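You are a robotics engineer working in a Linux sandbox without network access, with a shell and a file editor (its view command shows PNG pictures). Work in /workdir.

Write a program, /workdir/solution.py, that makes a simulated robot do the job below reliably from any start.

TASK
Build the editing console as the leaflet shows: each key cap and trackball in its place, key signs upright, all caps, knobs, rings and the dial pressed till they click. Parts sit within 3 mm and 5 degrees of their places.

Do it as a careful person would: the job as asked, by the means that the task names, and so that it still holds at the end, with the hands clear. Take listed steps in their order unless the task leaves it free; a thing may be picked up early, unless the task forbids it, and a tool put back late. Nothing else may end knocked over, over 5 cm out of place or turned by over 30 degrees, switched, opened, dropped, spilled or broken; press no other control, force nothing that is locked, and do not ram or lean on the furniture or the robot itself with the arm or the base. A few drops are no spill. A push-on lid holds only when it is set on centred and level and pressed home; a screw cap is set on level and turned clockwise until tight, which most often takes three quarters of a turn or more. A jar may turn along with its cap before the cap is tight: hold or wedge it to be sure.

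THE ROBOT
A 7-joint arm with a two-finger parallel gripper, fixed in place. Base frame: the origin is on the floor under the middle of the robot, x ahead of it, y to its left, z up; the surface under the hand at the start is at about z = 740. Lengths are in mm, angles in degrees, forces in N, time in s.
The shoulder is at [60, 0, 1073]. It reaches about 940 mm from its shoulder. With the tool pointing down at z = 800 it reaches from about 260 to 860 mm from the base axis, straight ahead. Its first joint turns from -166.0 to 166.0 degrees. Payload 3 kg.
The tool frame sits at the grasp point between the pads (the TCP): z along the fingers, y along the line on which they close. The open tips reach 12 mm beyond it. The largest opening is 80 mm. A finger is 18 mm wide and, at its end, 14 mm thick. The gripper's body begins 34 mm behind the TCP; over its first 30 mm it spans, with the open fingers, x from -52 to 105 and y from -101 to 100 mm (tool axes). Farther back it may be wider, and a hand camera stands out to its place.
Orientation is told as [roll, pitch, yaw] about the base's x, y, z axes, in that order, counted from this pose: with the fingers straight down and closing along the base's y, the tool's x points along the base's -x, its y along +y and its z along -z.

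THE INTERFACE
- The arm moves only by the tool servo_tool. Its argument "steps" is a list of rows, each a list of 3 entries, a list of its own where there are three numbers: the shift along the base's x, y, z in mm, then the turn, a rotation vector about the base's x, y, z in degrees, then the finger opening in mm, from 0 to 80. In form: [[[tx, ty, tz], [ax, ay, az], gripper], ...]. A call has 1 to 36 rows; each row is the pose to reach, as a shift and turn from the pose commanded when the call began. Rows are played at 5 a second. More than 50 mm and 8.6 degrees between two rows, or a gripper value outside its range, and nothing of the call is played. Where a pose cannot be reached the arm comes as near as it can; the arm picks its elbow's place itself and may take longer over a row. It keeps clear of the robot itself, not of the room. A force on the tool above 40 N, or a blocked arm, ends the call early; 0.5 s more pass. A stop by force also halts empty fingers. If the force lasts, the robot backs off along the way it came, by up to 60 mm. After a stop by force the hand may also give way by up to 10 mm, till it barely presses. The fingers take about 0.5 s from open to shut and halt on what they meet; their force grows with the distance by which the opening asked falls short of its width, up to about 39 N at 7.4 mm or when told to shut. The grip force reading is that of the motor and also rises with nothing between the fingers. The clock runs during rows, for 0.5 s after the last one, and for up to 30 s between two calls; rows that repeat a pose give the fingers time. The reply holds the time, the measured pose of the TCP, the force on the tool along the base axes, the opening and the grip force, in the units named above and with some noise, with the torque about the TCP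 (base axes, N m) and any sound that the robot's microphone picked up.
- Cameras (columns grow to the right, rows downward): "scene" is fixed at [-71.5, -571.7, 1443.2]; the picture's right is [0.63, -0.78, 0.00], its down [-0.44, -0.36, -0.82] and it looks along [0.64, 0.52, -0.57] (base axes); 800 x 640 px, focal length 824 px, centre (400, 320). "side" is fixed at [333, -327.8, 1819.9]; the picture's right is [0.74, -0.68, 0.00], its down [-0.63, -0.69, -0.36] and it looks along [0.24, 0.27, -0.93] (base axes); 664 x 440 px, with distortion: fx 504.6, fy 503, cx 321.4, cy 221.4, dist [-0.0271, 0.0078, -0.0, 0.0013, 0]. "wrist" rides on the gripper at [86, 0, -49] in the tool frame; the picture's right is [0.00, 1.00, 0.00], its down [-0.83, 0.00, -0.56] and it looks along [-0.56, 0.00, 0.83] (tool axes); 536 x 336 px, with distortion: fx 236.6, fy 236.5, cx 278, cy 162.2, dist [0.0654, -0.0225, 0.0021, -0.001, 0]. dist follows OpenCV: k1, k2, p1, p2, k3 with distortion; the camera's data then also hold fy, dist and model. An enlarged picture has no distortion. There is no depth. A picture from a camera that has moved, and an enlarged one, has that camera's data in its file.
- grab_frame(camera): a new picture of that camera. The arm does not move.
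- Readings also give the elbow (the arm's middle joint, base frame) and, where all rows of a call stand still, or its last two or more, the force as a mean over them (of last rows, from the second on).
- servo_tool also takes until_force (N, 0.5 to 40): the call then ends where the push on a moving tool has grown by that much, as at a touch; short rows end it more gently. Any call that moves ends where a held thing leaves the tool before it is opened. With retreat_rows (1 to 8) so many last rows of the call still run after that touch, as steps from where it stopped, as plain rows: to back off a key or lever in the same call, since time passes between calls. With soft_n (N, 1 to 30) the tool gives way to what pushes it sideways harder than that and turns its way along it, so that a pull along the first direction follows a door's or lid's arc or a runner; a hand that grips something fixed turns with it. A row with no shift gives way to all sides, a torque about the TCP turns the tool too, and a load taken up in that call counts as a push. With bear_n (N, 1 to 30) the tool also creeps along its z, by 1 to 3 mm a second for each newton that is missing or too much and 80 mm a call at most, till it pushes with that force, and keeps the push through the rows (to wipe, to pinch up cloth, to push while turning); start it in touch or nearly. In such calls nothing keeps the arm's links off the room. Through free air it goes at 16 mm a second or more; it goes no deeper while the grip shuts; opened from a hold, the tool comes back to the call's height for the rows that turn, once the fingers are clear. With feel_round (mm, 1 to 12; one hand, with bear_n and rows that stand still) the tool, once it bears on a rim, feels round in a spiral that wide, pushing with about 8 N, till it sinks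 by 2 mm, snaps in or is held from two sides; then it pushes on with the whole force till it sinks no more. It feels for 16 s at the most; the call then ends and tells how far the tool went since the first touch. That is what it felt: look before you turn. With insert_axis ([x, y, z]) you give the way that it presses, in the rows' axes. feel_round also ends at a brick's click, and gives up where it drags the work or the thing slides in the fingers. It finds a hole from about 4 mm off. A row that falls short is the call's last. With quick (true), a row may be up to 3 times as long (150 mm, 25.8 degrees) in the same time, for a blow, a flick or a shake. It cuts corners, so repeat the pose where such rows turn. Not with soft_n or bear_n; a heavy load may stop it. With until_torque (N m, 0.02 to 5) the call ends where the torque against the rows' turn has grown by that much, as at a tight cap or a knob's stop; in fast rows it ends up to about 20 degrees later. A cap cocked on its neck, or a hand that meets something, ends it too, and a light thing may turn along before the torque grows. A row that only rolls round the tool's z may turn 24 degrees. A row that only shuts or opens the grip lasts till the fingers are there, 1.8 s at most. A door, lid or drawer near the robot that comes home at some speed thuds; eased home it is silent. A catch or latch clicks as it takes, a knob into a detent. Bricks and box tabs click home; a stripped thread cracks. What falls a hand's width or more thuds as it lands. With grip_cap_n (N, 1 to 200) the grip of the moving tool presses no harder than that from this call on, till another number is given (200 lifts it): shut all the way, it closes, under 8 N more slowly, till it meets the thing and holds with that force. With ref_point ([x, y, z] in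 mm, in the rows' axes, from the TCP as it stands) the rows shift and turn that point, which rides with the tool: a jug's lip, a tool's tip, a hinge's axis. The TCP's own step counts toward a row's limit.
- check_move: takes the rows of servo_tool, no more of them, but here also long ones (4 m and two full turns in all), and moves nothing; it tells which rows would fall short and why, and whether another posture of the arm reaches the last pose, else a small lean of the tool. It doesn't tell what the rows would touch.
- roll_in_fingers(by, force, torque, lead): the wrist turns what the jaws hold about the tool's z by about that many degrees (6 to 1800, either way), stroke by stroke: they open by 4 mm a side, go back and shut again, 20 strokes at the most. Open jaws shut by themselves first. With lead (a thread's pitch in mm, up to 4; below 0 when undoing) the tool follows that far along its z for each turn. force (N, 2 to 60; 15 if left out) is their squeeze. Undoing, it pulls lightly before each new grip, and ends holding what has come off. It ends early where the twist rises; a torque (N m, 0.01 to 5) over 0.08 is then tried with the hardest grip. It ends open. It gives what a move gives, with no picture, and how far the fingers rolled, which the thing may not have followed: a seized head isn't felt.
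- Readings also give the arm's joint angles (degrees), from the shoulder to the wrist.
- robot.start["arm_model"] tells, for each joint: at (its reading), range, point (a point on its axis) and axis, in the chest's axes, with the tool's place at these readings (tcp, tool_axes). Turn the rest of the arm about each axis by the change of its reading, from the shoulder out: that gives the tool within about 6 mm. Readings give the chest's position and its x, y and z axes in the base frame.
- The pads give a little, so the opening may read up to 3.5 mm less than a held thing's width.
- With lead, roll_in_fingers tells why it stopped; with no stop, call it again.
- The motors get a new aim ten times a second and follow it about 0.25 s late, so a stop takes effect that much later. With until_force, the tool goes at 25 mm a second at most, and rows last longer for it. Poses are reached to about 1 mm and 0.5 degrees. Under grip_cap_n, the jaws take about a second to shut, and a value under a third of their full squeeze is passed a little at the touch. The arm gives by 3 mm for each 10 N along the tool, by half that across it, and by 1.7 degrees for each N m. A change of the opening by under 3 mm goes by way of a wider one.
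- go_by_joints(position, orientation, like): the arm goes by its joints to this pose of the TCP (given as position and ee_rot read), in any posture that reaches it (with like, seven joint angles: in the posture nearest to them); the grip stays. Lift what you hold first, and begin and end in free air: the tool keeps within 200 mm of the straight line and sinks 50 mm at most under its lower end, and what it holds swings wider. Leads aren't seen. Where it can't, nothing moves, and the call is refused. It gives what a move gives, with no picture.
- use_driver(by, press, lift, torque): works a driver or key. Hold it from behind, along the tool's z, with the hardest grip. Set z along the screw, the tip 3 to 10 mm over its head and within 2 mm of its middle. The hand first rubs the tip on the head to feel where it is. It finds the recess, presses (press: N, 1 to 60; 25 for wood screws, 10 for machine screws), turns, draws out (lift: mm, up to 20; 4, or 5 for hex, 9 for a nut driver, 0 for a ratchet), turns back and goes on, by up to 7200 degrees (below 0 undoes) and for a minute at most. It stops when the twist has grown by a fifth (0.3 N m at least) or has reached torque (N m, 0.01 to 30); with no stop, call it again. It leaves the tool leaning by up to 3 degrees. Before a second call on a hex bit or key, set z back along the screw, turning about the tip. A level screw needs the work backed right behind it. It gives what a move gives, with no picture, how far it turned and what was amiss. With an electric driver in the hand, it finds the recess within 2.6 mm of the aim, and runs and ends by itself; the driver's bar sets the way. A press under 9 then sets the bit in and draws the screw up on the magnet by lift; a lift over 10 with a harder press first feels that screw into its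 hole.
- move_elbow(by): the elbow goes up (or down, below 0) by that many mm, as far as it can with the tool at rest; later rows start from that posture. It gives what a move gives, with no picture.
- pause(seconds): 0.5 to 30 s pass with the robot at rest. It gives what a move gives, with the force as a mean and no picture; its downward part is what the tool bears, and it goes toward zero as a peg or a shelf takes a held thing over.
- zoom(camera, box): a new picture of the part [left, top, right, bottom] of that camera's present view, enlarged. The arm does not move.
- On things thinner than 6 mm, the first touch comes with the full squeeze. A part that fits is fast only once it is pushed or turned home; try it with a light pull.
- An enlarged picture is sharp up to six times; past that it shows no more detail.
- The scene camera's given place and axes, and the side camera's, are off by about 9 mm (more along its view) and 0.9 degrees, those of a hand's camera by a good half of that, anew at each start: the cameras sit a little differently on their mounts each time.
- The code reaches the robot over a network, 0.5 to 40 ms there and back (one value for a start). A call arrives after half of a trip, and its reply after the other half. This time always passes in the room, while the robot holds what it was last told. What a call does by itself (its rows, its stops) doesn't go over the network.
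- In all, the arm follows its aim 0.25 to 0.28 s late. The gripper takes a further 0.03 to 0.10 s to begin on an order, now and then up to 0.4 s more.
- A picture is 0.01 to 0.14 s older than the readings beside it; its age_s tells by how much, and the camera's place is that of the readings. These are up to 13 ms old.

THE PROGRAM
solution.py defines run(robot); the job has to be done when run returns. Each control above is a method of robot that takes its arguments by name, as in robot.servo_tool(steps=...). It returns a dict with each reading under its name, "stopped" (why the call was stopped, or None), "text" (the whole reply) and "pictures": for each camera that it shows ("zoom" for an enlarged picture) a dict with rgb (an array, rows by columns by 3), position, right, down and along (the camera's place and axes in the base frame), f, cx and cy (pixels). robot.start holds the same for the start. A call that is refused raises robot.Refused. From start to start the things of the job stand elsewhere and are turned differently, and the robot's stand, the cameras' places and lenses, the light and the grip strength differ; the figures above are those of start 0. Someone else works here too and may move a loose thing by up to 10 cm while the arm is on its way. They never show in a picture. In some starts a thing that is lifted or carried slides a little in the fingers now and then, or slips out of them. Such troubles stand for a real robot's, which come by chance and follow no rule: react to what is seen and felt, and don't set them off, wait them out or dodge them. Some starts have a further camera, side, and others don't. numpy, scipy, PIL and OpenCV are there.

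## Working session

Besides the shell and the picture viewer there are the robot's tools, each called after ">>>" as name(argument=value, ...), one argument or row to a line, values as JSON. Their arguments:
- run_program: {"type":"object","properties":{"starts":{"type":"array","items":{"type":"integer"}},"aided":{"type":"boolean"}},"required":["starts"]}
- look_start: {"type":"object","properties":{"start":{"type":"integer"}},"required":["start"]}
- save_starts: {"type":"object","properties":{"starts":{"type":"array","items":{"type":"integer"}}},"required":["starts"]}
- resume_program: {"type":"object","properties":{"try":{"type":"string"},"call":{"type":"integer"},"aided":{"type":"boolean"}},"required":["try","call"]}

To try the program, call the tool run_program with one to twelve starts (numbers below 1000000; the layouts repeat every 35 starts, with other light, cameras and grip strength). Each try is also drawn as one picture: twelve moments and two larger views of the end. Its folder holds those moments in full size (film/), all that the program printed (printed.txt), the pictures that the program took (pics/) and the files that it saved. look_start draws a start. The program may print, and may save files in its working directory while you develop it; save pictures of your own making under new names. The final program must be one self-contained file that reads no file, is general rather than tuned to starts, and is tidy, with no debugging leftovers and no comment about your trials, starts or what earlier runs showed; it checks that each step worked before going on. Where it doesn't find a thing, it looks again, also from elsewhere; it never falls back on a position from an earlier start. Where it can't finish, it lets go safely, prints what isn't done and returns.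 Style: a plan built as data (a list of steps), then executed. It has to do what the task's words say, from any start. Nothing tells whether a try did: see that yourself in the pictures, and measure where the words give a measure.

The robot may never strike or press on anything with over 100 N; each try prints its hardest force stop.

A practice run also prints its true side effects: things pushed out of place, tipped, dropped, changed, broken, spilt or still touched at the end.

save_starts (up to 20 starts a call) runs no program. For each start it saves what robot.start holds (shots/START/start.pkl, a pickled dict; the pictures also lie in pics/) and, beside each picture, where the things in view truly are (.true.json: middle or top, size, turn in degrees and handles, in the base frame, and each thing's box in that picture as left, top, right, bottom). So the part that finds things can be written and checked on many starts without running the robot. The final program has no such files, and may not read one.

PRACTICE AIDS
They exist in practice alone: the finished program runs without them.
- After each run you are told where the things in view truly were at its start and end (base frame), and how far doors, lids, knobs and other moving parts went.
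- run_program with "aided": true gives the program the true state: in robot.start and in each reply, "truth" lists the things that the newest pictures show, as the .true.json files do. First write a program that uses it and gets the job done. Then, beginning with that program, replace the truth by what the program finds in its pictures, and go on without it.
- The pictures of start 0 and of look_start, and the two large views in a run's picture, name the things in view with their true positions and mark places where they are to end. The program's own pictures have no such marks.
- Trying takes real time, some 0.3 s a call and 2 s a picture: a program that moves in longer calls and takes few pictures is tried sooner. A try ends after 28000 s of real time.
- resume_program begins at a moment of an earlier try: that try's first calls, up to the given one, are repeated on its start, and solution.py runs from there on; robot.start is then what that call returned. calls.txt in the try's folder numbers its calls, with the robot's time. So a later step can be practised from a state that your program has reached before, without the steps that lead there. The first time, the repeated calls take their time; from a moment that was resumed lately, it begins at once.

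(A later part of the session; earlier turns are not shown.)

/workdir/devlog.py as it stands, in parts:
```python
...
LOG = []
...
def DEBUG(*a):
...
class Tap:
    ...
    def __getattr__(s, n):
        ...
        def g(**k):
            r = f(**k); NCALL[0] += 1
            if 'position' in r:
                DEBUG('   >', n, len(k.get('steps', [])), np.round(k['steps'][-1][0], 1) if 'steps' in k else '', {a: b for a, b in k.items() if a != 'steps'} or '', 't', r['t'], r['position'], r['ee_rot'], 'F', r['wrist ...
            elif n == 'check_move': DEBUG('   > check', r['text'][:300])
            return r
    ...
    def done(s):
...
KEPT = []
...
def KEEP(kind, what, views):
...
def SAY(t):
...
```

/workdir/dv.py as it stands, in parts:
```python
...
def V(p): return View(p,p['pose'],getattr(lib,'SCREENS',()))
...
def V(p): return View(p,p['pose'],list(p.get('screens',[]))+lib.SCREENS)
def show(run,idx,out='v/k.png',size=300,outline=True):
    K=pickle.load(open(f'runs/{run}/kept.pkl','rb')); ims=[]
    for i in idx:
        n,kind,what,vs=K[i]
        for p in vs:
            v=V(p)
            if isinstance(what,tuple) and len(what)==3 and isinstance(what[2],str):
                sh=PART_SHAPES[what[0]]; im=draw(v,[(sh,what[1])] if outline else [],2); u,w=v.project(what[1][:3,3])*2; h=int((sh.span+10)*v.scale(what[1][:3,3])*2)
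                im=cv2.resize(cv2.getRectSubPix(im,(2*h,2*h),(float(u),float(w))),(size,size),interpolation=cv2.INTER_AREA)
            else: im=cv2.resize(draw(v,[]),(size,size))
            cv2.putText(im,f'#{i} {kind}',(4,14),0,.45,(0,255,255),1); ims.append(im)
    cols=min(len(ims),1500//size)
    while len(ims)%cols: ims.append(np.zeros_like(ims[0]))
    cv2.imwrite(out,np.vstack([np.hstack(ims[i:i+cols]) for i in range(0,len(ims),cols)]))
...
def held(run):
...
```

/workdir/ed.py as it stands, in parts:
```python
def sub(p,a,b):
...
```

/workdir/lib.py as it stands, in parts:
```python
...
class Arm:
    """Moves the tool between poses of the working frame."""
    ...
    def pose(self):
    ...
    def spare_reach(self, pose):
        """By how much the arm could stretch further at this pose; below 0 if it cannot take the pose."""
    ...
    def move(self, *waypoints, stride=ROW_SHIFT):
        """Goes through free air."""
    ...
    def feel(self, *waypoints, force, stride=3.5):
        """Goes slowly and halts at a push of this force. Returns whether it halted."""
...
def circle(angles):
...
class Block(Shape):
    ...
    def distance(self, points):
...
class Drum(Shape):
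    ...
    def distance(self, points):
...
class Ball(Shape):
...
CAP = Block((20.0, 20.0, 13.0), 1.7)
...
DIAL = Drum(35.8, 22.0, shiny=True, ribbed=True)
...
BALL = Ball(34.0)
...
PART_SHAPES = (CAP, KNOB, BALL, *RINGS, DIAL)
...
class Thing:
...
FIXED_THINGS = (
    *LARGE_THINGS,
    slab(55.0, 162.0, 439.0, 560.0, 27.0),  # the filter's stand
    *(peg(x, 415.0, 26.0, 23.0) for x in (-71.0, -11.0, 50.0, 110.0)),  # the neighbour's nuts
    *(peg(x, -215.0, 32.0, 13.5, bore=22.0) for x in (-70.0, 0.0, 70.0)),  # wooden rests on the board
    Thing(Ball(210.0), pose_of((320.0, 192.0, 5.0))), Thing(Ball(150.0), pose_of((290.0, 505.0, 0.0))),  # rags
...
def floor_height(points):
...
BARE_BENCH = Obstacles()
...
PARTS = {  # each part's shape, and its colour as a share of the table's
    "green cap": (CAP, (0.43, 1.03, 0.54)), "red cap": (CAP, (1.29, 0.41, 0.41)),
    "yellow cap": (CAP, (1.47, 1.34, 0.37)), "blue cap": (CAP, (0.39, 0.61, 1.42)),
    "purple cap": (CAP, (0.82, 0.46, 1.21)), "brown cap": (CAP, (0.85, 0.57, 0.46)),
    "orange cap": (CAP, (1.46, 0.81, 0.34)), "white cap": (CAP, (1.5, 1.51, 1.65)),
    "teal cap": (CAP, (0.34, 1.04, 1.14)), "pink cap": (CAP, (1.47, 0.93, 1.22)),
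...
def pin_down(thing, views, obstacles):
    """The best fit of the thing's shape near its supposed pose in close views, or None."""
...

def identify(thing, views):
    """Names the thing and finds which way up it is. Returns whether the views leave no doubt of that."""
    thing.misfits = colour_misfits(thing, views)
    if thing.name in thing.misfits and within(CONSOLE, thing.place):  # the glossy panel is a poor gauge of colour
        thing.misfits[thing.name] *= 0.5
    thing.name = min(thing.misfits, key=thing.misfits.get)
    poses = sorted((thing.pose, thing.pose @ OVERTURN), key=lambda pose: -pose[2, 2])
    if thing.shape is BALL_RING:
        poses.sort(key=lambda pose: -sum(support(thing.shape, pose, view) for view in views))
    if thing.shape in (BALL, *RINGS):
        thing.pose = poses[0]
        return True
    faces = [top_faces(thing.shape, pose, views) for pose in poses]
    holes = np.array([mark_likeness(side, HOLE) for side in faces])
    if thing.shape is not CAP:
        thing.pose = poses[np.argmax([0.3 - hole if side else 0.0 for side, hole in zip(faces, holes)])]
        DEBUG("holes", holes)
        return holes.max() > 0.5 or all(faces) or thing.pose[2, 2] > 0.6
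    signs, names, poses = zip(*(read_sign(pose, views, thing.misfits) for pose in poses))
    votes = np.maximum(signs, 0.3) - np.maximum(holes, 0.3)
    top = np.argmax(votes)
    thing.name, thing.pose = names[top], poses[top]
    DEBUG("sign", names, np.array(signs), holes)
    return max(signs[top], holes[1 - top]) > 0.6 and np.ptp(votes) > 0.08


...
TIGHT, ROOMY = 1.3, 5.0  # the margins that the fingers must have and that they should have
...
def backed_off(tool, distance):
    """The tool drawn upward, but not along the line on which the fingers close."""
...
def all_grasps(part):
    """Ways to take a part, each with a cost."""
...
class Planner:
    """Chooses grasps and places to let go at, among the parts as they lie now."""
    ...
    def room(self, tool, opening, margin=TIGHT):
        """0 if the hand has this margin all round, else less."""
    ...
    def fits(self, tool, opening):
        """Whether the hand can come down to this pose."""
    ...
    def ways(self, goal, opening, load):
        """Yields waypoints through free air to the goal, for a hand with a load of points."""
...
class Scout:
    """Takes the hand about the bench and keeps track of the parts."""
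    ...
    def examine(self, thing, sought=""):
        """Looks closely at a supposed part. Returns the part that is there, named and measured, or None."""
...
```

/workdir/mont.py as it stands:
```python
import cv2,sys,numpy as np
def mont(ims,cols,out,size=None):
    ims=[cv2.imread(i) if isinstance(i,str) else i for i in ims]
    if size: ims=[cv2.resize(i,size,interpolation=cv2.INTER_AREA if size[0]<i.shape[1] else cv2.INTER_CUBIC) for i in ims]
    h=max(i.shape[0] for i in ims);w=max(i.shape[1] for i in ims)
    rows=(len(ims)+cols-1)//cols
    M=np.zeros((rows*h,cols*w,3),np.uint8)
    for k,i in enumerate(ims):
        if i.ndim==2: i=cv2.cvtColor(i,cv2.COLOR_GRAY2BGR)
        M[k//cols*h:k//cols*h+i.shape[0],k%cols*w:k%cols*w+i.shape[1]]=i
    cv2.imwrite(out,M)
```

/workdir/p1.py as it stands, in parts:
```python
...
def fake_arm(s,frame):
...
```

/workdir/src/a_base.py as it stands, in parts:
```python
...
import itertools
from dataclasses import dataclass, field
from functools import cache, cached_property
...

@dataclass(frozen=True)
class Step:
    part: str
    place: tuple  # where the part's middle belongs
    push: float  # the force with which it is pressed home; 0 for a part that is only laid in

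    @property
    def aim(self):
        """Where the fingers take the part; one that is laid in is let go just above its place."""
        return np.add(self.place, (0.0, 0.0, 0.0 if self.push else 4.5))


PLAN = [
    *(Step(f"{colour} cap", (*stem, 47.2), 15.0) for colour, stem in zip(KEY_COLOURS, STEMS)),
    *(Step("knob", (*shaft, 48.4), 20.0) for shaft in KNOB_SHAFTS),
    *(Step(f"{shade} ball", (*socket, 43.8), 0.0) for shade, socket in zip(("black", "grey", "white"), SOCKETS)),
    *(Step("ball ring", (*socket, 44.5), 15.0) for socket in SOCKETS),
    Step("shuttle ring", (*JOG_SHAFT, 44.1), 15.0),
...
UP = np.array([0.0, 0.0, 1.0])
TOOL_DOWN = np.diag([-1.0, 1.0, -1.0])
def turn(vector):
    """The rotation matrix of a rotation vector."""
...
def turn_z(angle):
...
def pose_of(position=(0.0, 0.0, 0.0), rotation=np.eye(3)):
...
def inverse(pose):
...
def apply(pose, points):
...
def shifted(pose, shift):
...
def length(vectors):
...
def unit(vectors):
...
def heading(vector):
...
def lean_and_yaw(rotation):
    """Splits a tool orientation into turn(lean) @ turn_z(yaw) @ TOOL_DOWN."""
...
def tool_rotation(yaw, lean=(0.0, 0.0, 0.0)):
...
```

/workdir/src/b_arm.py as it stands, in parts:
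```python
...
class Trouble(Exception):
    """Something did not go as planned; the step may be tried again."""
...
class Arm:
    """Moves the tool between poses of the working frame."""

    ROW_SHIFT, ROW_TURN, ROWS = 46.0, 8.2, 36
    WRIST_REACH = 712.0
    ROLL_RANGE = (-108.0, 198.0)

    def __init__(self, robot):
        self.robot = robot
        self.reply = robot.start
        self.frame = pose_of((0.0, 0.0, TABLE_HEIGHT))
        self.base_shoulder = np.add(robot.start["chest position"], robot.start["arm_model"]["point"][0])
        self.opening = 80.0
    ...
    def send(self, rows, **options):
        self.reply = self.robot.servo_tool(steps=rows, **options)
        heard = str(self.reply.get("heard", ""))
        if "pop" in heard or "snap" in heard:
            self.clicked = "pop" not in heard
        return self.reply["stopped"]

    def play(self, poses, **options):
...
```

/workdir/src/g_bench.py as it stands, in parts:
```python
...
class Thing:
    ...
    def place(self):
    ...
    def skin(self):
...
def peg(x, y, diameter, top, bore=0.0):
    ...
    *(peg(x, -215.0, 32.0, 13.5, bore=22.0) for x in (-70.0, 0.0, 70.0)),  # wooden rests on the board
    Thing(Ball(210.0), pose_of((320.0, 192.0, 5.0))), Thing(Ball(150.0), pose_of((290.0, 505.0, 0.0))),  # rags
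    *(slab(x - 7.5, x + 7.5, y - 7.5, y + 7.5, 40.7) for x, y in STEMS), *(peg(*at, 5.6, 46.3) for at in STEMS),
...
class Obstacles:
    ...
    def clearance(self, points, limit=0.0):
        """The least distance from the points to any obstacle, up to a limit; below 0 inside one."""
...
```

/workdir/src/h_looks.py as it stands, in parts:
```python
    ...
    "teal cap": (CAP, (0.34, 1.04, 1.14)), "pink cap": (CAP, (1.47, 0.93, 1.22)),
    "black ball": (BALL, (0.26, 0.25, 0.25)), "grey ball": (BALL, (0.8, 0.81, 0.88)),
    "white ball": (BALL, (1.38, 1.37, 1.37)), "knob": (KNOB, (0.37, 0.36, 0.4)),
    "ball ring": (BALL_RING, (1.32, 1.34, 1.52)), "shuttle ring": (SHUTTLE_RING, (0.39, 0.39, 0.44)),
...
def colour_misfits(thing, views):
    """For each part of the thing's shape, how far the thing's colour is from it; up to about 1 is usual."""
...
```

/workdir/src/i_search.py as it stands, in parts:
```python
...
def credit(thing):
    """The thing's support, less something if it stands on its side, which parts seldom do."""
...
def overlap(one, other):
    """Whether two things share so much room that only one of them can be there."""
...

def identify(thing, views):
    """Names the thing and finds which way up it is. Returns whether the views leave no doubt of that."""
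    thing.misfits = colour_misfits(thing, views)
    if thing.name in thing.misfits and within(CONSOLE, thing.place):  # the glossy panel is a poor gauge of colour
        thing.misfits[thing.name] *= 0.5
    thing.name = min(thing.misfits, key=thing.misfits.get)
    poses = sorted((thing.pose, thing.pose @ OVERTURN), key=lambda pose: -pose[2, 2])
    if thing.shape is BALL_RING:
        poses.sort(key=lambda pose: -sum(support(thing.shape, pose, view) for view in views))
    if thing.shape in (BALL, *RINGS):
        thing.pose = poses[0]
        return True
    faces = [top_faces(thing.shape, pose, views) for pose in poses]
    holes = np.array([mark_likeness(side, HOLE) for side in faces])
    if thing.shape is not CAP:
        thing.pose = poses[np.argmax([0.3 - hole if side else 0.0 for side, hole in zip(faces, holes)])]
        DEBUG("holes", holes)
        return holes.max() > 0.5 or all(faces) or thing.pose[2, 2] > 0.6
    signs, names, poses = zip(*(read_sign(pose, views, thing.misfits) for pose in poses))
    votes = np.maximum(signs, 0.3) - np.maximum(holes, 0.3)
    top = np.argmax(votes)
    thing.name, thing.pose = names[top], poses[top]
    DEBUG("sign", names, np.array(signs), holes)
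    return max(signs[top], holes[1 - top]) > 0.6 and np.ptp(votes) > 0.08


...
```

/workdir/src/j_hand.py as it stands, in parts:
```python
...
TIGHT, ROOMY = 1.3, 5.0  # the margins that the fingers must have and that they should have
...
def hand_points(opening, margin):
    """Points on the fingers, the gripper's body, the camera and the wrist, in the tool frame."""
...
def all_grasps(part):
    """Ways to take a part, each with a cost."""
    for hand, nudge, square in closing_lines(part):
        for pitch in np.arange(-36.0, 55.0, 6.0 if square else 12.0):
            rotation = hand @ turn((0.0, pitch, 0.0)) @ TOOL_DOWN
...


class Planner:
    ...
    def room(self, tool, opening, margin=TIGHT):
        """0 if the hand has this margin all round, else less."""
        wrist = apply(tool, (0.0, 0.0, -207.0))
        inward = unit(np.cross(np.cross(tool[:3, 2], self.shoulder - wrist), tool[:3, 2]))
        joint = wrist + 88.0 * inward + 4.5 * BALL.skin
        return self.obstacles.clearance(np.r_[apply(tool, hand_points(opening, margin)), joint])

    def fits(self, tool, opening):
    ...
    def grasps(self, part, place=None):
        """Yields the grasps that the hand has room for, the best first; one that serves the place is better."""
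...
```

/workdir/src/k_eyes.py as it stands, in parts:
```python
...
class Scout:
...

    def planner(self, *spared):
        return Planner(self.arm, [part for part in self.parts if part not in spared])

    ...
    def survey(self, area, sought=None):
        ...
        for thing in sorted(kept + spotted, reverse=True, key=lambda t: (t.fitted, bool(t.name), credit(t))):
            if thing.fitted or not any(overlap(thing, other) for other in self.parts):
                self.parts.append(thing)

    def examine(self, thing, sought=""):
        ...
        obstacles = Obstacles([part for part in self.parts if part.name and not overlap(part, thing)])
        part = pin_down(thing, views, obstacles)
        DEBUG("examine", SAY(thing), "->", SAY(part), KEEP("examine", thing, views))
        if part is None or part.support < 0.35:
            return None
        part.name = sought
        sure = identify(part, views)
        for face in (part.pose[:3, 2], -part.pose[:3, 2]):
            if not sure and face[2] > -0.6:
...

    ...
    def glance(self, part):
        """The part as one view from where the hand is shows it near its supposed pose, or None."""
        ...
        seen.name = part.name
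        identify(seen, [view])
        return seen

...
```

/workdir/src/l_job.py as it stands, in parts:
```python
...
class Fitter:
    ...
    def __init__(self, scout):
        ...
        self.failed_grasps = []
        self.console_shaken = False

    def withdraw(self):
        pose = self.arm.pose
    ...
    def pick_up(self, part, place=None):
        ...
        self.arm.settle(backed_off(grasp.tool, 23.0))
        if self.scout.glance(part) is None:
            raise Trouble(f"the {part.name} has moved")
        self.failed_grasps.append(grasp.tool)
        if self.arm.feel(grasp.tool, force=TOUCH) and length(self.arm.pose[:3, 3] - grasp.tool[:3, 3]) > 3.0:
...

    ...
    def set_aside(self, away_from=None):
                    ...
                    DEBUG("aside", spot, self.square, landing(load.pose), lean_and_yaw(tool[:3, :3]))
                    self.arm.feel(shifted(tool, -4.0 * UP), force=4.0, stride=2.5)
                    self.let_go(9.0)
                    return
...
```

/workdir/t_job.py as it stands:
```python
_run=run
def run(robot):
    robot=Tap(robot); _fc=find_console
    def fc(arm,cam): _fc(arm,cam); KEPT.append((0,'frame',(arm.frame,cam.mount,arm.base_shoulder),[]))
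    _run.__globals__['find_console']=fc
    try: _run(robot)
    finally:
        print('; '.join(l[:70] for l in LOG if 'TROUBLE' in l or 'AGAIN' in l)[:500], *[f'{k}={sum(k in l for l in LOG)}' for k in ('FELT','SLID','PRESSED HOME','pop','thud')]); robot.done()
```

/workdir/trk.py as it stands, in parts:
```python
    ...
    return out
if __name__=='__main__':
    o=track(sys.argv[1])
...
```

```bash
cd /workdir && cat p1.py | head -30; python3 - <<E
from dv import *
from p1 import fake_arm
K=pickle.load(open('runs/021_start15/kept.pkl','rb'))
fr,mount,sh=K[0][2]
arm=fake_arm(15,fr)
part=Thing(CAP,K[55][2][1],name='purple cap')
print(arm.shoulder,length((part.place-arm.shoulder)[:2]),heading(part.place-arm.shoulder))
P=Planner(arm,[])
rows=[]
for c,g in all_grasps(part):
    sr=arm.spare_reach(g.tool)
    if sr>-8: rows.append((round(sr,1),round(P.room(g.tool,g.opening),1),[round(P.room(backed_off(g.tool,u),g.opening),1) for u in (12,30,70)],g.square,lean_and_yaw(g.tool[:3,:3]),g.held[:3,3],g.opening,len(list(itertools.islice(P.ways(backed_off(g.tool,32),round(g.opening),np.zeros((1,3))),1))) if sr>0 and P.fits(g.tool,g.opening) else -1))
print(len(rows))
for r in sorted(rows,key=lambda r:-(min(r[0],3)+r[1]+min(r[2])))[:14]: print(*r)
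ims=[cv2.resize(p['rgb'][...,::-1],(536,336)) for i in (51,) for p in K[i][3]]
print([(i,K[i][1],K[i][2]) for i in range(40,53) if K[i][1]=='survey'])
cv2.imwrite('v/k.png',np.hstack(ims))
E
```

```text
from dv import *
import types,sys
def fake_arm(s,frame):
    st=pickle.load(open(f'shots/{s%35}/start.pkl','rb'))
    arm=Arm(types.SimpleNamespace(start=st)); arm.frame=frame; return arm
def plan_all(arm,parts,verbose=True):
    parts=list(parts); out=[]
    for step in PLAN:
        p=next((p for p in parts if p.name==step.part and not p.fitted),None)
        if p is None: continue
        t=time.time(); pl=Planner(arm,[q for q in parts if q is not p]); g=next(pl.grasps(p,step.aim),None)
        seat=g and pl.seating(p.shape,g.held,step.aim)
        txt=f"{step.part} {p.place.round()} "+('NO GRASP' if g is None else f"held {g.held[:3,3][::2]} pitch {pitch_of(g.held):.0f} lean {lean_and_yaw(g.tool[:3,:3])[0][:2].round()} yaw {arm.yaw_of(g.tool):.0f} open {g.opening:.0f} seat {'NONE' if seat is None else round(arm.yaw_of(seat))}")+f" {time.time()-t:.1f}s"
        if verbose or g is None or seat is None or length(lean_and_yaw(g.tool[:3,:3])[0])>13: print(txt)
        p.pose=pose_of(step.place); p.fitted=True
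[-555.24  130.68  332.87] 883.7829562260013 14.662167339284228
282
3.6 -20.5 [np.float64(-14.7), np.float64(-5.3), 0.0] False (array([ -0., -48.,   0.]), np.float64(180.0)) [ 0.  0. 10.] 35.0 -1
3.6 -20.5 [np.float64(-14.7), np.float64(-5.3), 0.0] False (array([ -0., -48.,   0.]), np.float64(180.0)) [ 0.  0. 10.] 31.0 -1
4.7 -20.5 [np.float64(-14.8), np.float64(-5.3), 0.0] False (array([ -0., -48.,   0.]), np.float64(180.0)) [ 3.  0. 10.] 35.0 -1
4.7 -20.5 [np.float64(-14.8), np.float64(-5.3), 0.0] False (array([ -0., -48.,   0.]), np.float64(180.0)) [ 3.  0. 10.] 31.0 -1
2.5 -20.6 [np.float64(-14.6), np.float64(-5.2), 0.0] False (array([ -0., -48.,   0.]), np.float64(180.0)) [-3.  0. 10.] 35.0 -1
2.5 -20.6 [np.float64(-14.6), np.float64(-5.2), 0.0] False (array([ -0., -48.,   0.]), np.float64(180.0)) [-3.  0. 10.] 31.0 -1
1.4 -20.7 [np.float64(-14.5), np.float64(-5.1), 0.0] False (array([ -0., -48.,   0.]), np.float64(180.0)) [-6.  0. 10.] 35.0 -1
1.4 -20.7 [np.float64(-14.5), np.float64(-5.1), 0.0] False (array([ -0., -48.,   0.]), np.float64(180.0)) [-6.  0. 10.] 31.0 -1
3.4 -21.5 [np.float64(-15.9), np.float64(-6.5), 0.0] False (array([ -0., -48.,   0.]), np.float64(180.0)) [3.  0.  8.5] 35.0 -1
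3.4 -21.5 [np.float64(-15.9), np.float64(-6.5), 0.0] False (array([ -0., -48.,   0.]), np.float64(180.0)) [3.  0.  8.5] 31.0 -1
2.3 -21.5 [np.float64(-15.9), np.float64(-6.5), 0.0] False (array([ -0., -48.,   0.]), np.float64(180.0)) [0.  0.  8.5] 35.0 -1
2.3 -21.5 [np.float64(-15.9), np.float64(-6.5), 0.0] False (array([ -0., -48.,   0.]), np.float64(180.0)) [0.  0.  8.5] 31.0 -1
1.2 -21.7 [np.float64(-15.7), np.float64(-6.4), 0.0] False (array([ -0., -48.,   0.]), np.float64(180.0)) [-3.   0.   8.5] 35.0 -1
1.2 -21.7 [np.float64(-15.7), np.float64(-6.4), 0.0] False (array([ -0., -48.,   0.]), np.float64(180.0)) [-3.   0.   8.5] 31.0 -1
[(40, 'survey', (-410.0, -300.0, 140.0, 420.0)), (41, 'survey', (-410.0, -300.0, -140.0, 140.0)), (42, 'survey', (70.0, 255.0, 140.0, 420.0)), (43, 'survey', (70.0, 255.0, -140.0, 140.0)), (44, 'survey', (-115.0, 70.0, 400.0, 480.0)), (45, 'survey', (-300.0, -115.0, 420.0, 660.0)), (46, 'survey', (-300.0, -115.0, -420.0, -140.0)), (47, 'survey', (-115.0, 70.0, -420.0, -140.0)), (48, 'survey', (70.0, 255.0, 400.0, 480.0)), (49, 'survey', (-410.0, -300.0, -420.0, -140.0)), (50, 'survey', (70.0, 255.0, -420.0, -140.0)), (51, 'survey', (255.0, 400.0, 270.0, 470.0))]
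```

View /workdir/v/k.png

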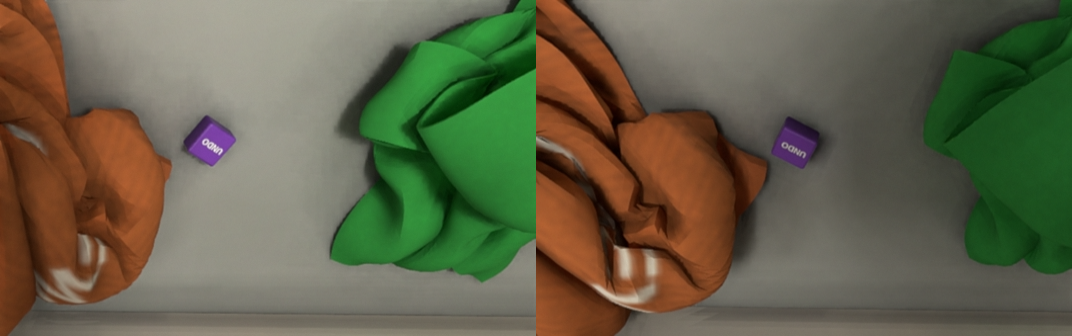

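```bash
cd /workdir && python3 - <<E
from dv import *
K=pickle.load(open('runs/021_start15/kept.pkl','rb'))
fr=K[0][2][0]
open('t_e1.py','w').write(f'''
def run(robot):
    robot=Tap(robot); arm=Arm(robot); arm.frame=np.array({fr.tolist()})
    arm.opening=0.0
    for x,y in ((270,192),(275,255),(245,225)):
        R=tool_rotation(180+10,turn_z(10)@(0,-35,0))
        arm.move(pose_of((150,y,200),R),pose_of((x,y,170),R))
        s=arm.feel(pose_of((x,y,25),R),force=3.0,stride=4)
        print((x,y),s,arm.pose[:3,3],arm.reply['wrist_force'],arm.reply['joint angles'],apply(inverse(arm.frame),arm.reply['elbow']))
        robot.grab_frame(camera='scene')
        arm.move(pose_of((x,y,170),R))
    arm.opening=36.0
    for h,p in ((0,48),(14,45),(14,38),(-15,45)):
        R=tool_rotation(180+h,turn_z(h)@(0,-p,0))
        T=pose_of(np.array((299.7,354.5,6.5))-R@(0,0,11.5),R)
        arm.move(shifted(T,(-60,-10,170)),shifted(T,(-25,-5,100)))
        s=arm.feel(shifted(T,(0,0,30)),T,force=3.0,stride=4)
        print(h,p,s,arm.spare_reach(T),arm.pose[:3,3]-T[:3,3],arm.reply['wrist_force'],arm.reply['joint angles'],apply(inverse(arm.frame),arm.reply['elbow']),arm.reply['stopped'],[k for k in arm.reply if 'leant' in k or 'short' in k])
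        robot.grab_frame(camera='scene')
        arm.move(shifted(T,(-25,-5,100)),shifted(T,(-60,-10,170)))
    robot.done()
''')
E
python3 build.py t_e1.py
```

```text
(no output)
```

>>> run_program(
  starts=[15],
)

```text
start 15: the program ran to its end; ended at 76 s after 29 calls; force stops 0; side effects: none; picture: runs/022_start15/film.png
truly, at the start (base frame, mm): black trackball middle [695.0, -504.0, 757.0], turned -41.0 degrees; grey trackball middle [454.0, -318.0, 757.0], turned -112.0 degrees; white trackball middle [466.0, -101.0, 757.0], turned -96.0 degrees; green key cap middle [599.0, 58.0, 755.0], turned -99.0 degrees; red key cap middle [451.0, 188.0, 746.0], turned -13.0 degrees; yellow key cap middle [488.0, 92.0, 750.0], turned 153.0 degrees; blue key cap middle [689.0, 84.0, 755.0], turned -165.0 degrees; purple key cap middle [915.0, 224.0, 746.0], turned -121.0 degrees; brown key cap middle [439.0, 86.0, 746.0], turned 102.0 degrees; orange key cap middle [589.0, 209.0, 755.0], turned 53.0 degrees; white key cap middle [785.0, -58.0, 755.0], turned -150.0 degrees; teal key cap middle [755.0, 5.0, 755.0], turned 66.0 degrees; pink key cap middle [456.0, 31.0, 746.0], turned 119.0 degrees; silver ball ring middle [376.0, -320.0, 747.0], turned 1.0 degrees; silver ball ring middle [579.0, -493.0, 754.0], turned -87.0 degrees; silver ball ring middle [741.0, -395.0, 756.0], turned -76.0 degrees
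truly, at the end (base frame, mm): black trackball middle [695.0, -504.0, 757.0], turned -41.0 degrees; grey trackball middle [454.0, -318.0, 757.0], turned -112.0 degrees; white trackball middle [466.0, -101.0, 757.0], turned -96.0 degrees; green key cap middle [599.0, 58.0, 755.0], turned -99.0 degrees; red key cap middle [451.0, 188.0, 746.0], turned -13.0 degrees; yellow key cap middle [488.0, 92.0, 750.0], turned 153.0 degrees; blue key cap middle [689.0, 84.0, 755.0], turned -165.0 degrees; purple key cap middle [915.0, 225.0, 746.0], turned -121.0 degrees; brown key cap middle [439.0, 86.0, 746.0], turned 102.0 degrees; orange key cap middle [589.0, 209.0, 755.0], turned 53.0 degrees; white key cap middle [785.0, -58.0, 755.0], turned -150.0 degrees; teal key cap middle [755.0, 5.0, 755.0], turned 66.0 degrees; pink key cap middle [456.0, 31.0, 746.0], turned 119.0 degrees; silver ball ring middle [376.0, -320.0, 747.0], turned 1.0 degrees; silver ball ring middle [579.0, -493.0, 754.0], turned -87.0 degrees; silver ball ring middle [741.0, -395.0, 756.0], turned -76.0 degrees
(270, 192) True [270.72 191.36  41.57] [0.2, 0.0, 2.5] [-1.2, 65.0, 6.9, 73.8, -4.2, 6.5, -186.1] [-233.04  128.3   388.77]
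(275, 255) True [276.67 255.36  38.77] [-0.2, -0.2, 2.2] [6.0, 67.8, 3.2, 68.2, -5.3, 8.9, -179.1] [-235.1   169.8   375.77]
(245, 225) True [245.74 222.68  36.77] [-0.7, 0.3, 1.9] [1.5, 61.7, 5.3, 81.0, -8.9, 2.6, -178.7] [-238.12  147.9   411.07]
0 48 True 5.015079626928014 [ 2.12 13.04 14.18] [-0.5, -0.4, 0.2] [26.0, 84.3, -23.0, 47.7, -4.9, 4.2, -142.6] [-252.04  242.32  291.57] stopped in row 27: the force on the tool changed by as much as was asked; the commanded pose now lies on the row's line, as far along as the tool got ['the forearm leant on something, up to 36 N']
14 45 False 5.092830843006595 [-1.25  0.81  1.34] [-0.6, 1.1, 1.1] [11.7, 82.5, 3.5, 48.7, -16.7, 4.1, -167.1] [-239.47  201.6   293.47] None []
14 38 False 0.9010566243398443 [-1.27  0.66  1.61] [0.5, -1.0, 0.8] [10.5, 82.6, 7.6, 44.9, -17.3, 15.1, -170.1] [-238.17  203.8   294.27] None []
-15 45 False -2.351052997987381 [ 0.72 -0.16  1.14] [0.0, 0.3, 0.0] [27.0, 87.2, -27.3, 39.7, -13.7, 21.3, -119.9] [-254.04  240.72  277.67] None []
real 513 cpu 1
```

```bash
cd /workdir && cat > conf.py <<'E'
from dv import *
import sys
from multiprocessing import Pool
N=['cap','knob','ball','bring','shut','dial']
def job(run):
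    K=pickle.load(open(f'runs/{run}/kept.pkl','rb')); out=[]; seen={}
    for i,(n,k,w,vs) in enumerate(K):
        if k!='identify': continue
        seen[w[2]]=seen.get(w[2],0)+1
        if seen[w[2]]>(2 if w[2]=='knob' else 1) or (w[0]==0 and w[2] not in('white cap','brown cap')): continue
        views=[V(p) for p in vs[:2]]; row=[]
        for sh in PART_SHAPES:
            pl=w[1][:3,3].copy(); pl[2]=floor_height(pl)+sh.height/2
            f=pin_down(Thing(sh,w[1] if sh is PART_SHAPES[w[0]] else pose_of(pl)),views,BARE_BENCH)
            row.append(f.support if f else 0)
        out.append((w[2],row))
    return out
if __name__=='__main__':
    R=sum(Pool(2).map(job,sys.argv[1:]),[])
    print(N)
    for name in sorted({r[0] for r in R}):
        A=np.array([r[1] for r in R if r[0]==name]); print(name,len(A),'max',A.max(0),'min own',A[:,PART_SHAPES.index(PARTS[name][0])].min().round(2))
E
time python3 - 021_start11 021_start26 021_start23 021_start6 <<E
import sys,conf
from conf import *
R=sum(Pool(2).map(job,sys.argv[1:]),[])
print(N)
for name in sorted({r[0] for r in R}):
    A=np.array([r[1] for r in R if r[0]==name]); print(name,len(A),'max',A.max(0),'min own',A[:,PART_SHAPES.index(PARTS[name][0])].min().round(2))
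E
```

```text
['cap', 'knob', 'ball', 'bring', 'shut', 'dial']
ball ring 3 max [0.39 0.5  0.42 0.87 0.35 0.17] min own 0.81
black ball 4 max [0.41 0.52 0.84 0.33 0.23 0.29] min own 0.66
brown cap 4 max [0.88 0.38 0.22 0.17 0.17 0.28] min own 0.86
dial 3 max [0.35 0.29 0.4  0.23 0.25 0.64] min own 0.56
grey ball 4 max [0.35 0.46 0.77 0.38 0.3  0.32] min own 0.72
knob 8 max [0.57 0.81 0.27 0.16 0.19 0.27] min own 0.71
shuttle ring 3 max [0.36 0.35 0.39 0.49 0.84 0.25] min own 0.8
white ball 3 max [0.3  0.35 0.92 0.35 0.29 0.35] min own 0.88
white cap 4 max [0.91 0.3  0.21 0.14 0.13 0.28] min own 0.82
real	0m31.517s
user	0m55.013s
sys	0m0.508s
```

```bash
cd /workdir && cat ed.py && python3 - <<'E'
from ed import *
# A: rivals, all shapes, names
sub('k_eyes.py','''            if thing.fitted or not any(overlap(thing, other) for other in self.parts):
                self.parts.append(thing)
''','''            rival = next((other for other in self.parts if overlap(thing, other)), None)
            if thing.fitted or rival is None:
                self.parts.append(thing)
            elif not rival.name:
                rival.misfits = {name: misfit + 1.0 for name, misfit in thing.misfits.items()} | rival.misfits
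''')
sub('k_eyes.py','''        part = pin_down(thing, views, obstacles)
        DEBUG("examine", SAY(thing), "->", SAY(part), KEEP("examine", thing, views))
        if part is None or part.support < 0.35:
            return None
        part.name = sought
        sure = identify(part, views)
''','''        part = recognise(thing, views, obstacles)
        DEBUG("examine", SAY(thing), "->", SAY(part), KEEP("examine", thing, views))
        names = [name for name in self.wanted if part and PARTS[name][0] is part.shape]
        if not names:
            return None
        part.name = sought
        sure = identify(part, views, names)
''')
sub('k_eyes.py','''                sure = identify(part, views)
''','''                sure = identify(part, views, names)
''')
sub('k_eyes.py','''        identify(seen, [view])
''','''        identify(seen, [view], self.wanted)
''')
sub('k_eyes.py','''    def planner(self, *spared):''','''    @property
    def wanted(self):
        """The names of the parts that are yet to be fitted."""
        return Counter(step.part for step in PLAN) - Counter(part.name for part in self.parts if part.fitted)

    def planner(self, *spared):''')
sub('a_base.py','from dataclasses','from collections import Counter\nfrom dataclasses')
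sub('i_search.py','''def identify(thing, views):
    """Names the thing and finds which way up it is. Returns whether the views leave no doubt of that."""
    thing.misfits = colour_misfits(thing, views)
''','''def recognise(thing, views, obstacles):
    """The shape and pose that close views show at a supposed part's place, or None."""
    fits = [pin_down(thing, views, obstacles)]
    if fits[0] is None or fits[0].support < 0.62:
        foot = np.r_[thing.place[:2], thing.skin[:, 2].min()]
        fits += [pin_down(Thing(shape, pose_of(foot + shape.height / 2 * UP)), views, obstacles)
                 for shape in PART_SHAPES if shape is not thing.shape]
    DEBUG("shapes", [round(f.support, 2) if f else None for f in fits]) if len(fits) > 1 else None
    return max((found for found in fits if found and credit(found) > 0.45), key=credit, default=None)


def identify(thing, views, names):
    """Gives the thing one of the names and finds which way up it is. Returns whether the views leave no doubt."""
    thing.misfits = {name: misfit for name, misfit in colour_misfits(thing, views).items() if name in names}
''')
sub('i_search.py',''' for f in fits]) if len(fits) > 1 else None''',''' for f in fits])''')
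sub('h_looks.py','''"grey ball": (BALL, (0.8, 0.81, 0.88)),
    "white ball": (BALL, (1.38, 1.37, 1.37))''','''"grey ball": (BALL, (0.76, 0.76, 0.8)),
    "white ball": (BALL, (1.27, 1.25, 1.26))''')
sub('h_looks.py','(BALL, (0.26, 0.25, 0.25))','(BALL, (0.28, 0.27, 0.27))')
# C
sub('g_bench.py','Thing(Ball(210.0), pose_of((320.0, 192.0, 5.0))), Thing(Ball(150.0), pose_of((290.0, 505.0, 0.0))),','Thing(Ball(210.0), pose_of((325.0, 190.0, -50.0))), Thing(Ball(170.0), pose_of((290.0, 505.0, -35.0))),')
sub('b_arm.py','WRIST_REACH = 712.0','WRIST_REACH = 714.0')
# B
sub('j_hand.py','''        wrist = apply(tool, (0.0, 0.0, -207.0))
        inward = unit(np.cross(np.cross(tool[:3, 2], self.shoulder - wrist), tool[:3, 2]))
        joint = wrist + 88.0 * inward + 4.5 * BALL.skin
        return self.obstacles.clearance(np.r_[apply(tool, hand_points(opening, margin)), joint])
''','''        return min(self.obstacles.clearance(apply(tool, hand_points(opening, margin))),
                   self.obstacles.clearance(apply(wrist_pose(tool, self.shoulder), wrist_points(margin))))
''')
sub('j_hand.py','''@dataclass
class Grasp:''','''@cache
def wrist_points(margin):
    """Points on the wrist joint, which juts out to one side, with its axis as z."""
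    spokes = circle(np.arange(20) * np.pi / 10)
    return np.concatenate([(56.0 + 2.0 * margin) * spokes + z * UP for z in np.linspace(-55.0, 132.0 + margin, 10)])


def wrist_pose(tool, shoulder):
    """The pose of the wrist joint, for an arm that has its elbow up."""
    axis, flange = tool[:3, 2], apply(tool, (0.0, 0.0, -207.0))
    inward = unit(shoulder - flange)
    for _ in range(3):
        span = shoulder - flange - 88.0 * inward
        along = min(392.0, (length(span) ** 2 + 392.8 ** 2 - 326.6 ** 2) / (2 * length(span)))
        span = unit(span)
        forearm = along * span + np.sqrt(392.8 ** 2 - along ** 2) * unit(UP - span[2] * span)
        inward = unit(forearm - (forearm @ axis) * axis)
        inward *= np.sign(inward @ span)
    return pose_of(flange + 88.0 * inward, np.column_stack([axis, inward, np.cross(axis, inward)]))


@dataclass
class Grasp:''')
# D
sub('l_job.py','''        if self.scout.glance(part) is None:
            raise Trouble(f"the {part.name} has moved")
''','''        if length(part.place - self.doubted) > 3.0 and self.scout.glance(part) is None:
            self.doubted = part.place
            raise Trouble(f"the {part.name} has moved")
''')
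sub('l_job.py','''        self.console_shaken = False

    def withdraw''','''        self.doubted = np.zeros(3)  # a place where a part was missed at a glance, and was then looked at again
        self.console_shaken = False

    def withdraw''')
# E
sub('l_job.py','''                    self.arm.feel(shifted(tool, -4.0 * UP), force=4.0, stride=2.5)
''','''                    if not self.arm.feel(shifted(tool, 3.0 * UP), force=4.0):
                        self.arm.feel(shifted(tool, -2.0 * UP), force=3.0, stride=0.8)
''')
sub('b_arm.py','''        return self.reply["stopped"]
''','''        if "left the tool" in str(self.reply["stopped"]):
            raise Trouble("the part slipped out of the fingers")
        return self.reply["stopped"]
''')
E
sed -i "s/'w', r\['grip_width'\], r\['grasp_force'\],/'w', r['grip_width'], r['grasp_force'], 'q', r['joint angles'],/" devlog.py
python3 build.py t_job.py && python3 - <<E
from dv import *
from p1 import fake_arm
K=pickle.load(open('runs/021_start15/kept.pkl','rb'))
fr,mount,sh=K[0][2]
arm=fake_arm(15,fr)
part=Thing(CAP,K[55][2][1],name='purple cap')
P=Planner(arm,[])
t=time.time()
for g in itertools.islice(P.grasps(part,PLAN[4].aim),4): print(arm.spare_reach(g.tool),g.square,lean_and_yaw(g.tool[:3,:3]),g.held[:3,3],g.opening,len(list(itertools.islice(P.ways(backed_off(g.tool,32),round(g.opening),np.zeros((1,3))),1))),time.time()-t)
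m=arm.robot.start['arm_model']
def fk(q):
    T=np.eye(4); out=[]
    for p,a,q0,qq in zip(m['point'],m['axis'],m['at'],q):
        out.append((apply(T,p),T[:3,:3]@a)); T=T@pose_of(p)@pose_of(rotation=turn(np.array(a)*(qq-q0)))@pose_of(-np.array(p))
    return out
for (h,p),q in zip(((0,48),(14,45),(14,38),(-15,45)),([26.0, 84.3, -23.0, 47.7, -4.9, 4.2, -142.6],[11.7, 82.5, 3.5, 48.7, -16.7, 4.1, -167.1],[10.5, 82.6, 7.6, 44.9, -17.3, 15.1, -170.1],[27.0, 87.2, -27.3, 39.7, -13.7, 21.3, -119.9])):
    R=tool_rotation(180+h,turn_z(h)@(0,-p,0)); T=pose_of(np.array((299.7,354.5,6.5))-R@(0,0,11.5),R)
    W=wrist_pose(T,arm.shoulder); w,a=fk(q)[5]
    print(W[:3,3],W[:3,2],apply(inverse(fr),w+arm.robot.start['chest position']),fr[:3,:3].T@a,P.room(T,36.))
E
```

```text
def sub(p,a,b):
    p='/workdir/src/'+p if '/' not in p and p[1]=='_' and p[0]!='t' else p
    s=open(p).read(); assert s.count(a)>=1,(p,a); open(p,'w').write(s.replace(a,b))
def span(p,a,b,new):
    """replace from the start of a up to (not including) b"""
    p='/workdir/src/'+p; s=open(p).read(); i=s.index(a); j=s.index(b,i) if b else len(s); open(p,'w').write(s[:i]+new+s[j:])
[ 99.24 287.38 110.41] [-0.51  0.65 -0.57] [ 92.11 310.56 111.13] [-0.41  0.8  -0.45] -13.421556410023697
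[ 90.3  298.69  98.83] [-0.27  0.96 -0.03] [ 94.43 284.35 102.06] [-0.39  0.91 -0.16] -6.8950270578103385
[102.43 303.08 124.52] [-0.26  0.97 -0.02] [105.02 292.13 126.04] [-0.37  0.92 -0.11] -2.617701787035301
[101.47 327.87 130.92] [-0.47  0.63 -0.62] [101.29 328.47 130.72] [-0.46  0.64 -0.61] -23.27338274980052
```

```bash
cd /workdir && python3 - <<'E'
from ed import *
sub('g_bench.py','Thing(Ball(210.0), pose_of((325.0, 190.0, -50.0))), Thing(Ball(170.0), pose_of((290.0, 505.0, -35.0))),','peg(320.0, 190.0, 160.0, 30.0), peg(290.0, 505.0, 150.0, 30.0),')
sub('j_hand.py','6.0 if square else 12.0','6.0')
sub('j_hand.py','(56.0 + 2.0 * margin)','(52.0 + 2.0 * margin)')
E
python3 build.py t_job.py && python3 - <<E
from dv import *
from p1 import fake_arm
K=pickle.load(open('runs/021_start15/kept.pkl','rb'))
fr,mount,sh=K[0][2]
arm=fake_arm(15,fr)
part=Thing(CAP,K[55][2][1],name='purple cap')
P=Planner(arm,[])
t=time.time()
for g in itertools.islice(P.grasps(part,PLAN[4].aim),4): print(arm.spare_reach(g.tool),g.square,lean_and_yaw(g.tool[:3,:3]),g.held[:3,3],g.opening,len(list(itertools.islice(P.ways(backed_off(g.tool,32),round(g.opening),np.zeros((1,3))),1))),time.time()-t)
K=pickle.load(open('runs/021_start26/kept.pkl','rb'))
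fr,mount,sh=K[0][2]; arm=fake_arm(26,fr)
R=Rotation.from_euler('xyz',[-0.2,42.4,150.2],degrees=True).as_matrix()
tool=inverse(fr)@pose_of([872.1,-289.8,770.1],R@TOOL_DOWN)
W=wrist_pose(tool,arm.shoulder)
P=Planner(arm,[Thing(PARTS[s.part][0],pose_of(s.place)) for s in PLAN[:-1]])
print(W[:3,3],W[:3,2],P.room(tool,45.))
part=Thing(DIAL,K[153][2][1],name='dial')
for g in itertools.islice(P.grasps(part,PLAN[-1].aim),3): print(arm.spare_reach(g.tool),g.square,lean_and_yaw(g.tool[:3,:3]),g.held[:3,3],g.opening,P.room(g.tool,g.opening,ROOMY))
E
```

```text
[ -35.03 -200.58  131.17] [ 0.11  0.94 -0.33] -2.6487581425777336
9.729961688021717 True (array([ -7.61, -29.02,   0.  ]), np.float64(-14.70035374001644)) [3.  0.  5.5] 45.0 -0.995190532948623
8.977351393330991 True (array([-14.86, -26.06,   0.  ]), np.float64(-29.700353744326897)) [3.  0.  5.5] 45.0 -0.9951905313375455
6.0008434409865 True (array([  0.16, -30.  ,   0.  ]), np.float64(0.2996462643294961)) [3.  0.  5.5] 45.0 -0.9951905339419618
```

```bash
cd /workdir && python3 - <<E
from dv import *
from p1 import fake_arm
K=pickle.load(open('runs/021_start15/kept.pkl','rb'))
fr,mount,sh=K[0][2]
arm=fake_arm(15,fr)
for h,p in ((15,36),(15,42),(15,48),(30,42),(0,42)):
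    R=tool_rotation(180+h,turn_z(h)@(0,-p,0)); T=pose_of(np.array((299.7,354.5,6.5))-R@(0,0,11.5),R)
    for nm,pts in (('hand',apply(T,hand_points(36.,TIGHT))),('wrist',apply(wrist_pose(T,arm.shoulder),wrist_points(TIGHT)))):
        print(h,p,round(arm.spare_reach(T),1),nm,pts[:,2].min().round(1),[(t.place,t.distance(pts).min().round(1)) for t in FIXED_THINGS if t.distance(pts).min()<0])
E
```

```text
15 36 0.9 hand -0.8 [(array([320., 190.,   0.]), np.float64(-9.5))]
15 36 0.9 wrist 76.6 []
15 42 5.9 hand -1.5 [(array([320., 190.,   0.]), np.float64(-9.0))]
15 42 5.9 wrist 55.1 []
15 48 7.5 hand -2.2 [(array([320., 190.,   0.]), np.float64(-10.8))]
15 48 7.5 wrist 31.8 []
30 42 -100.0 hand -1.5 [(array([320., 190.,   0.]), np.float64(-19.2))]
30 42 -100.0 wrist 49.4 []
0 42 4.3 hand -1.5 [(array([290., 505.,   0.]), np.float64(-6.2))]
0 42 4.3 wrist 19.2 []
```

```bash
cd /workdir && python3 - <<'E'
from ed import *
sub('g_bench.py','peg(320.0, 190.0, 160.0, 30.0), peg(290.0, 505.0, 150.0, 30.0),  # rags','peg(310.0, 178.0, 140.0, 30.0), peg(290.0, 510.0, 130.0, 30.0),  # the firm cores of two rags')
E
cat > t_job.py <<'E'
_run=run
def run(robot):
    robot=Tap(robot); _fc=find_console
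    def fc(arm,cam): _fc(arm,cam); KEPT.append((0,'frame',(arm.frame,cam.mount,arm.base_shoulder),[])); EXTRA(arm,cam)
    _run.__globals__['find_console']=fc
    try: _run(robot)
    finally:
        print('; '.join(l.replace('TROUBLE the ','')[:48] for l in LOG if 'TROUBLE' in l)[:300], *[f'{k}={n}' for k in ('AGAIN','FELT','PRESSED HOME',"'pop",'thud','leant') if (n:=sum(k in l for l in LOG))]); robot.done()
def EXTRA(arm,cam): pass
E
cp t_job.py t_job2.py; cat >> t_job2.py <<'E'
def EXTRA(arm,cam):
    s=Scout(arm,cam); k=int(abs(arm.frame[0,3]))%3
    for st in (PLAN[12+k],):
        t=Thing(PARTS[st.part][0],pose_of(st.place)); s.parts.append(t); DEBUG('PHANTOM',SAY(s.examine(t,'black ball')))
E
python3 build.py t_job2.py && python3 - <<E
from dv import *
from p1 import fake_arm
K=pickle.load(open('runs/021_start15/kept.pkl','rb'))
fr,mount,sh=K[0][2]
arm=fake_arm(15,fr)
part=Thing(CAP,K[55][2][1],name='purple cap')
P=Planner(arm,[])
t=time.time()
for g in itertools.islice(P.grasps(part,PLAN[4].aim),4): print(arm.spare_reach(g.tool),g.square,lean_and_yaw(g.tool[:3,:3]),g.held[:3,3],g.opening,len(list(itertools.islice(P.ways(backed_off(g.tool,32),round(g.opening),np.zeros((1,3))),1))),time.time()-t)
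E
```

```text
3.806516004128639 False (array([ 12.42, -46.36,   0.  ]), np.float64(-164.99999999339758)) [-6.  0. 10.] 36.0 1 0.7691359519958496
4.342261197784069 False (array([ 10.87, -40.57,   0.  ]), np.float64(-164.9999999943076)) [-3.   0.  11.5] 36.0 1 0.7784521579742432
6.3202489457146385 False (array([ 12.42, -46.36,   0.  ]), np.float64(-164.99999999339758)) [-3.   0.  11.5] 36.0 1 0.7875833511352539
3.806516004128639 False (array([ 12.42, -46.36,   0.  ]), np.float64(-164.99999999339758)) [-6.  0. 10.] 32.0 1 0.7966222763061523
```

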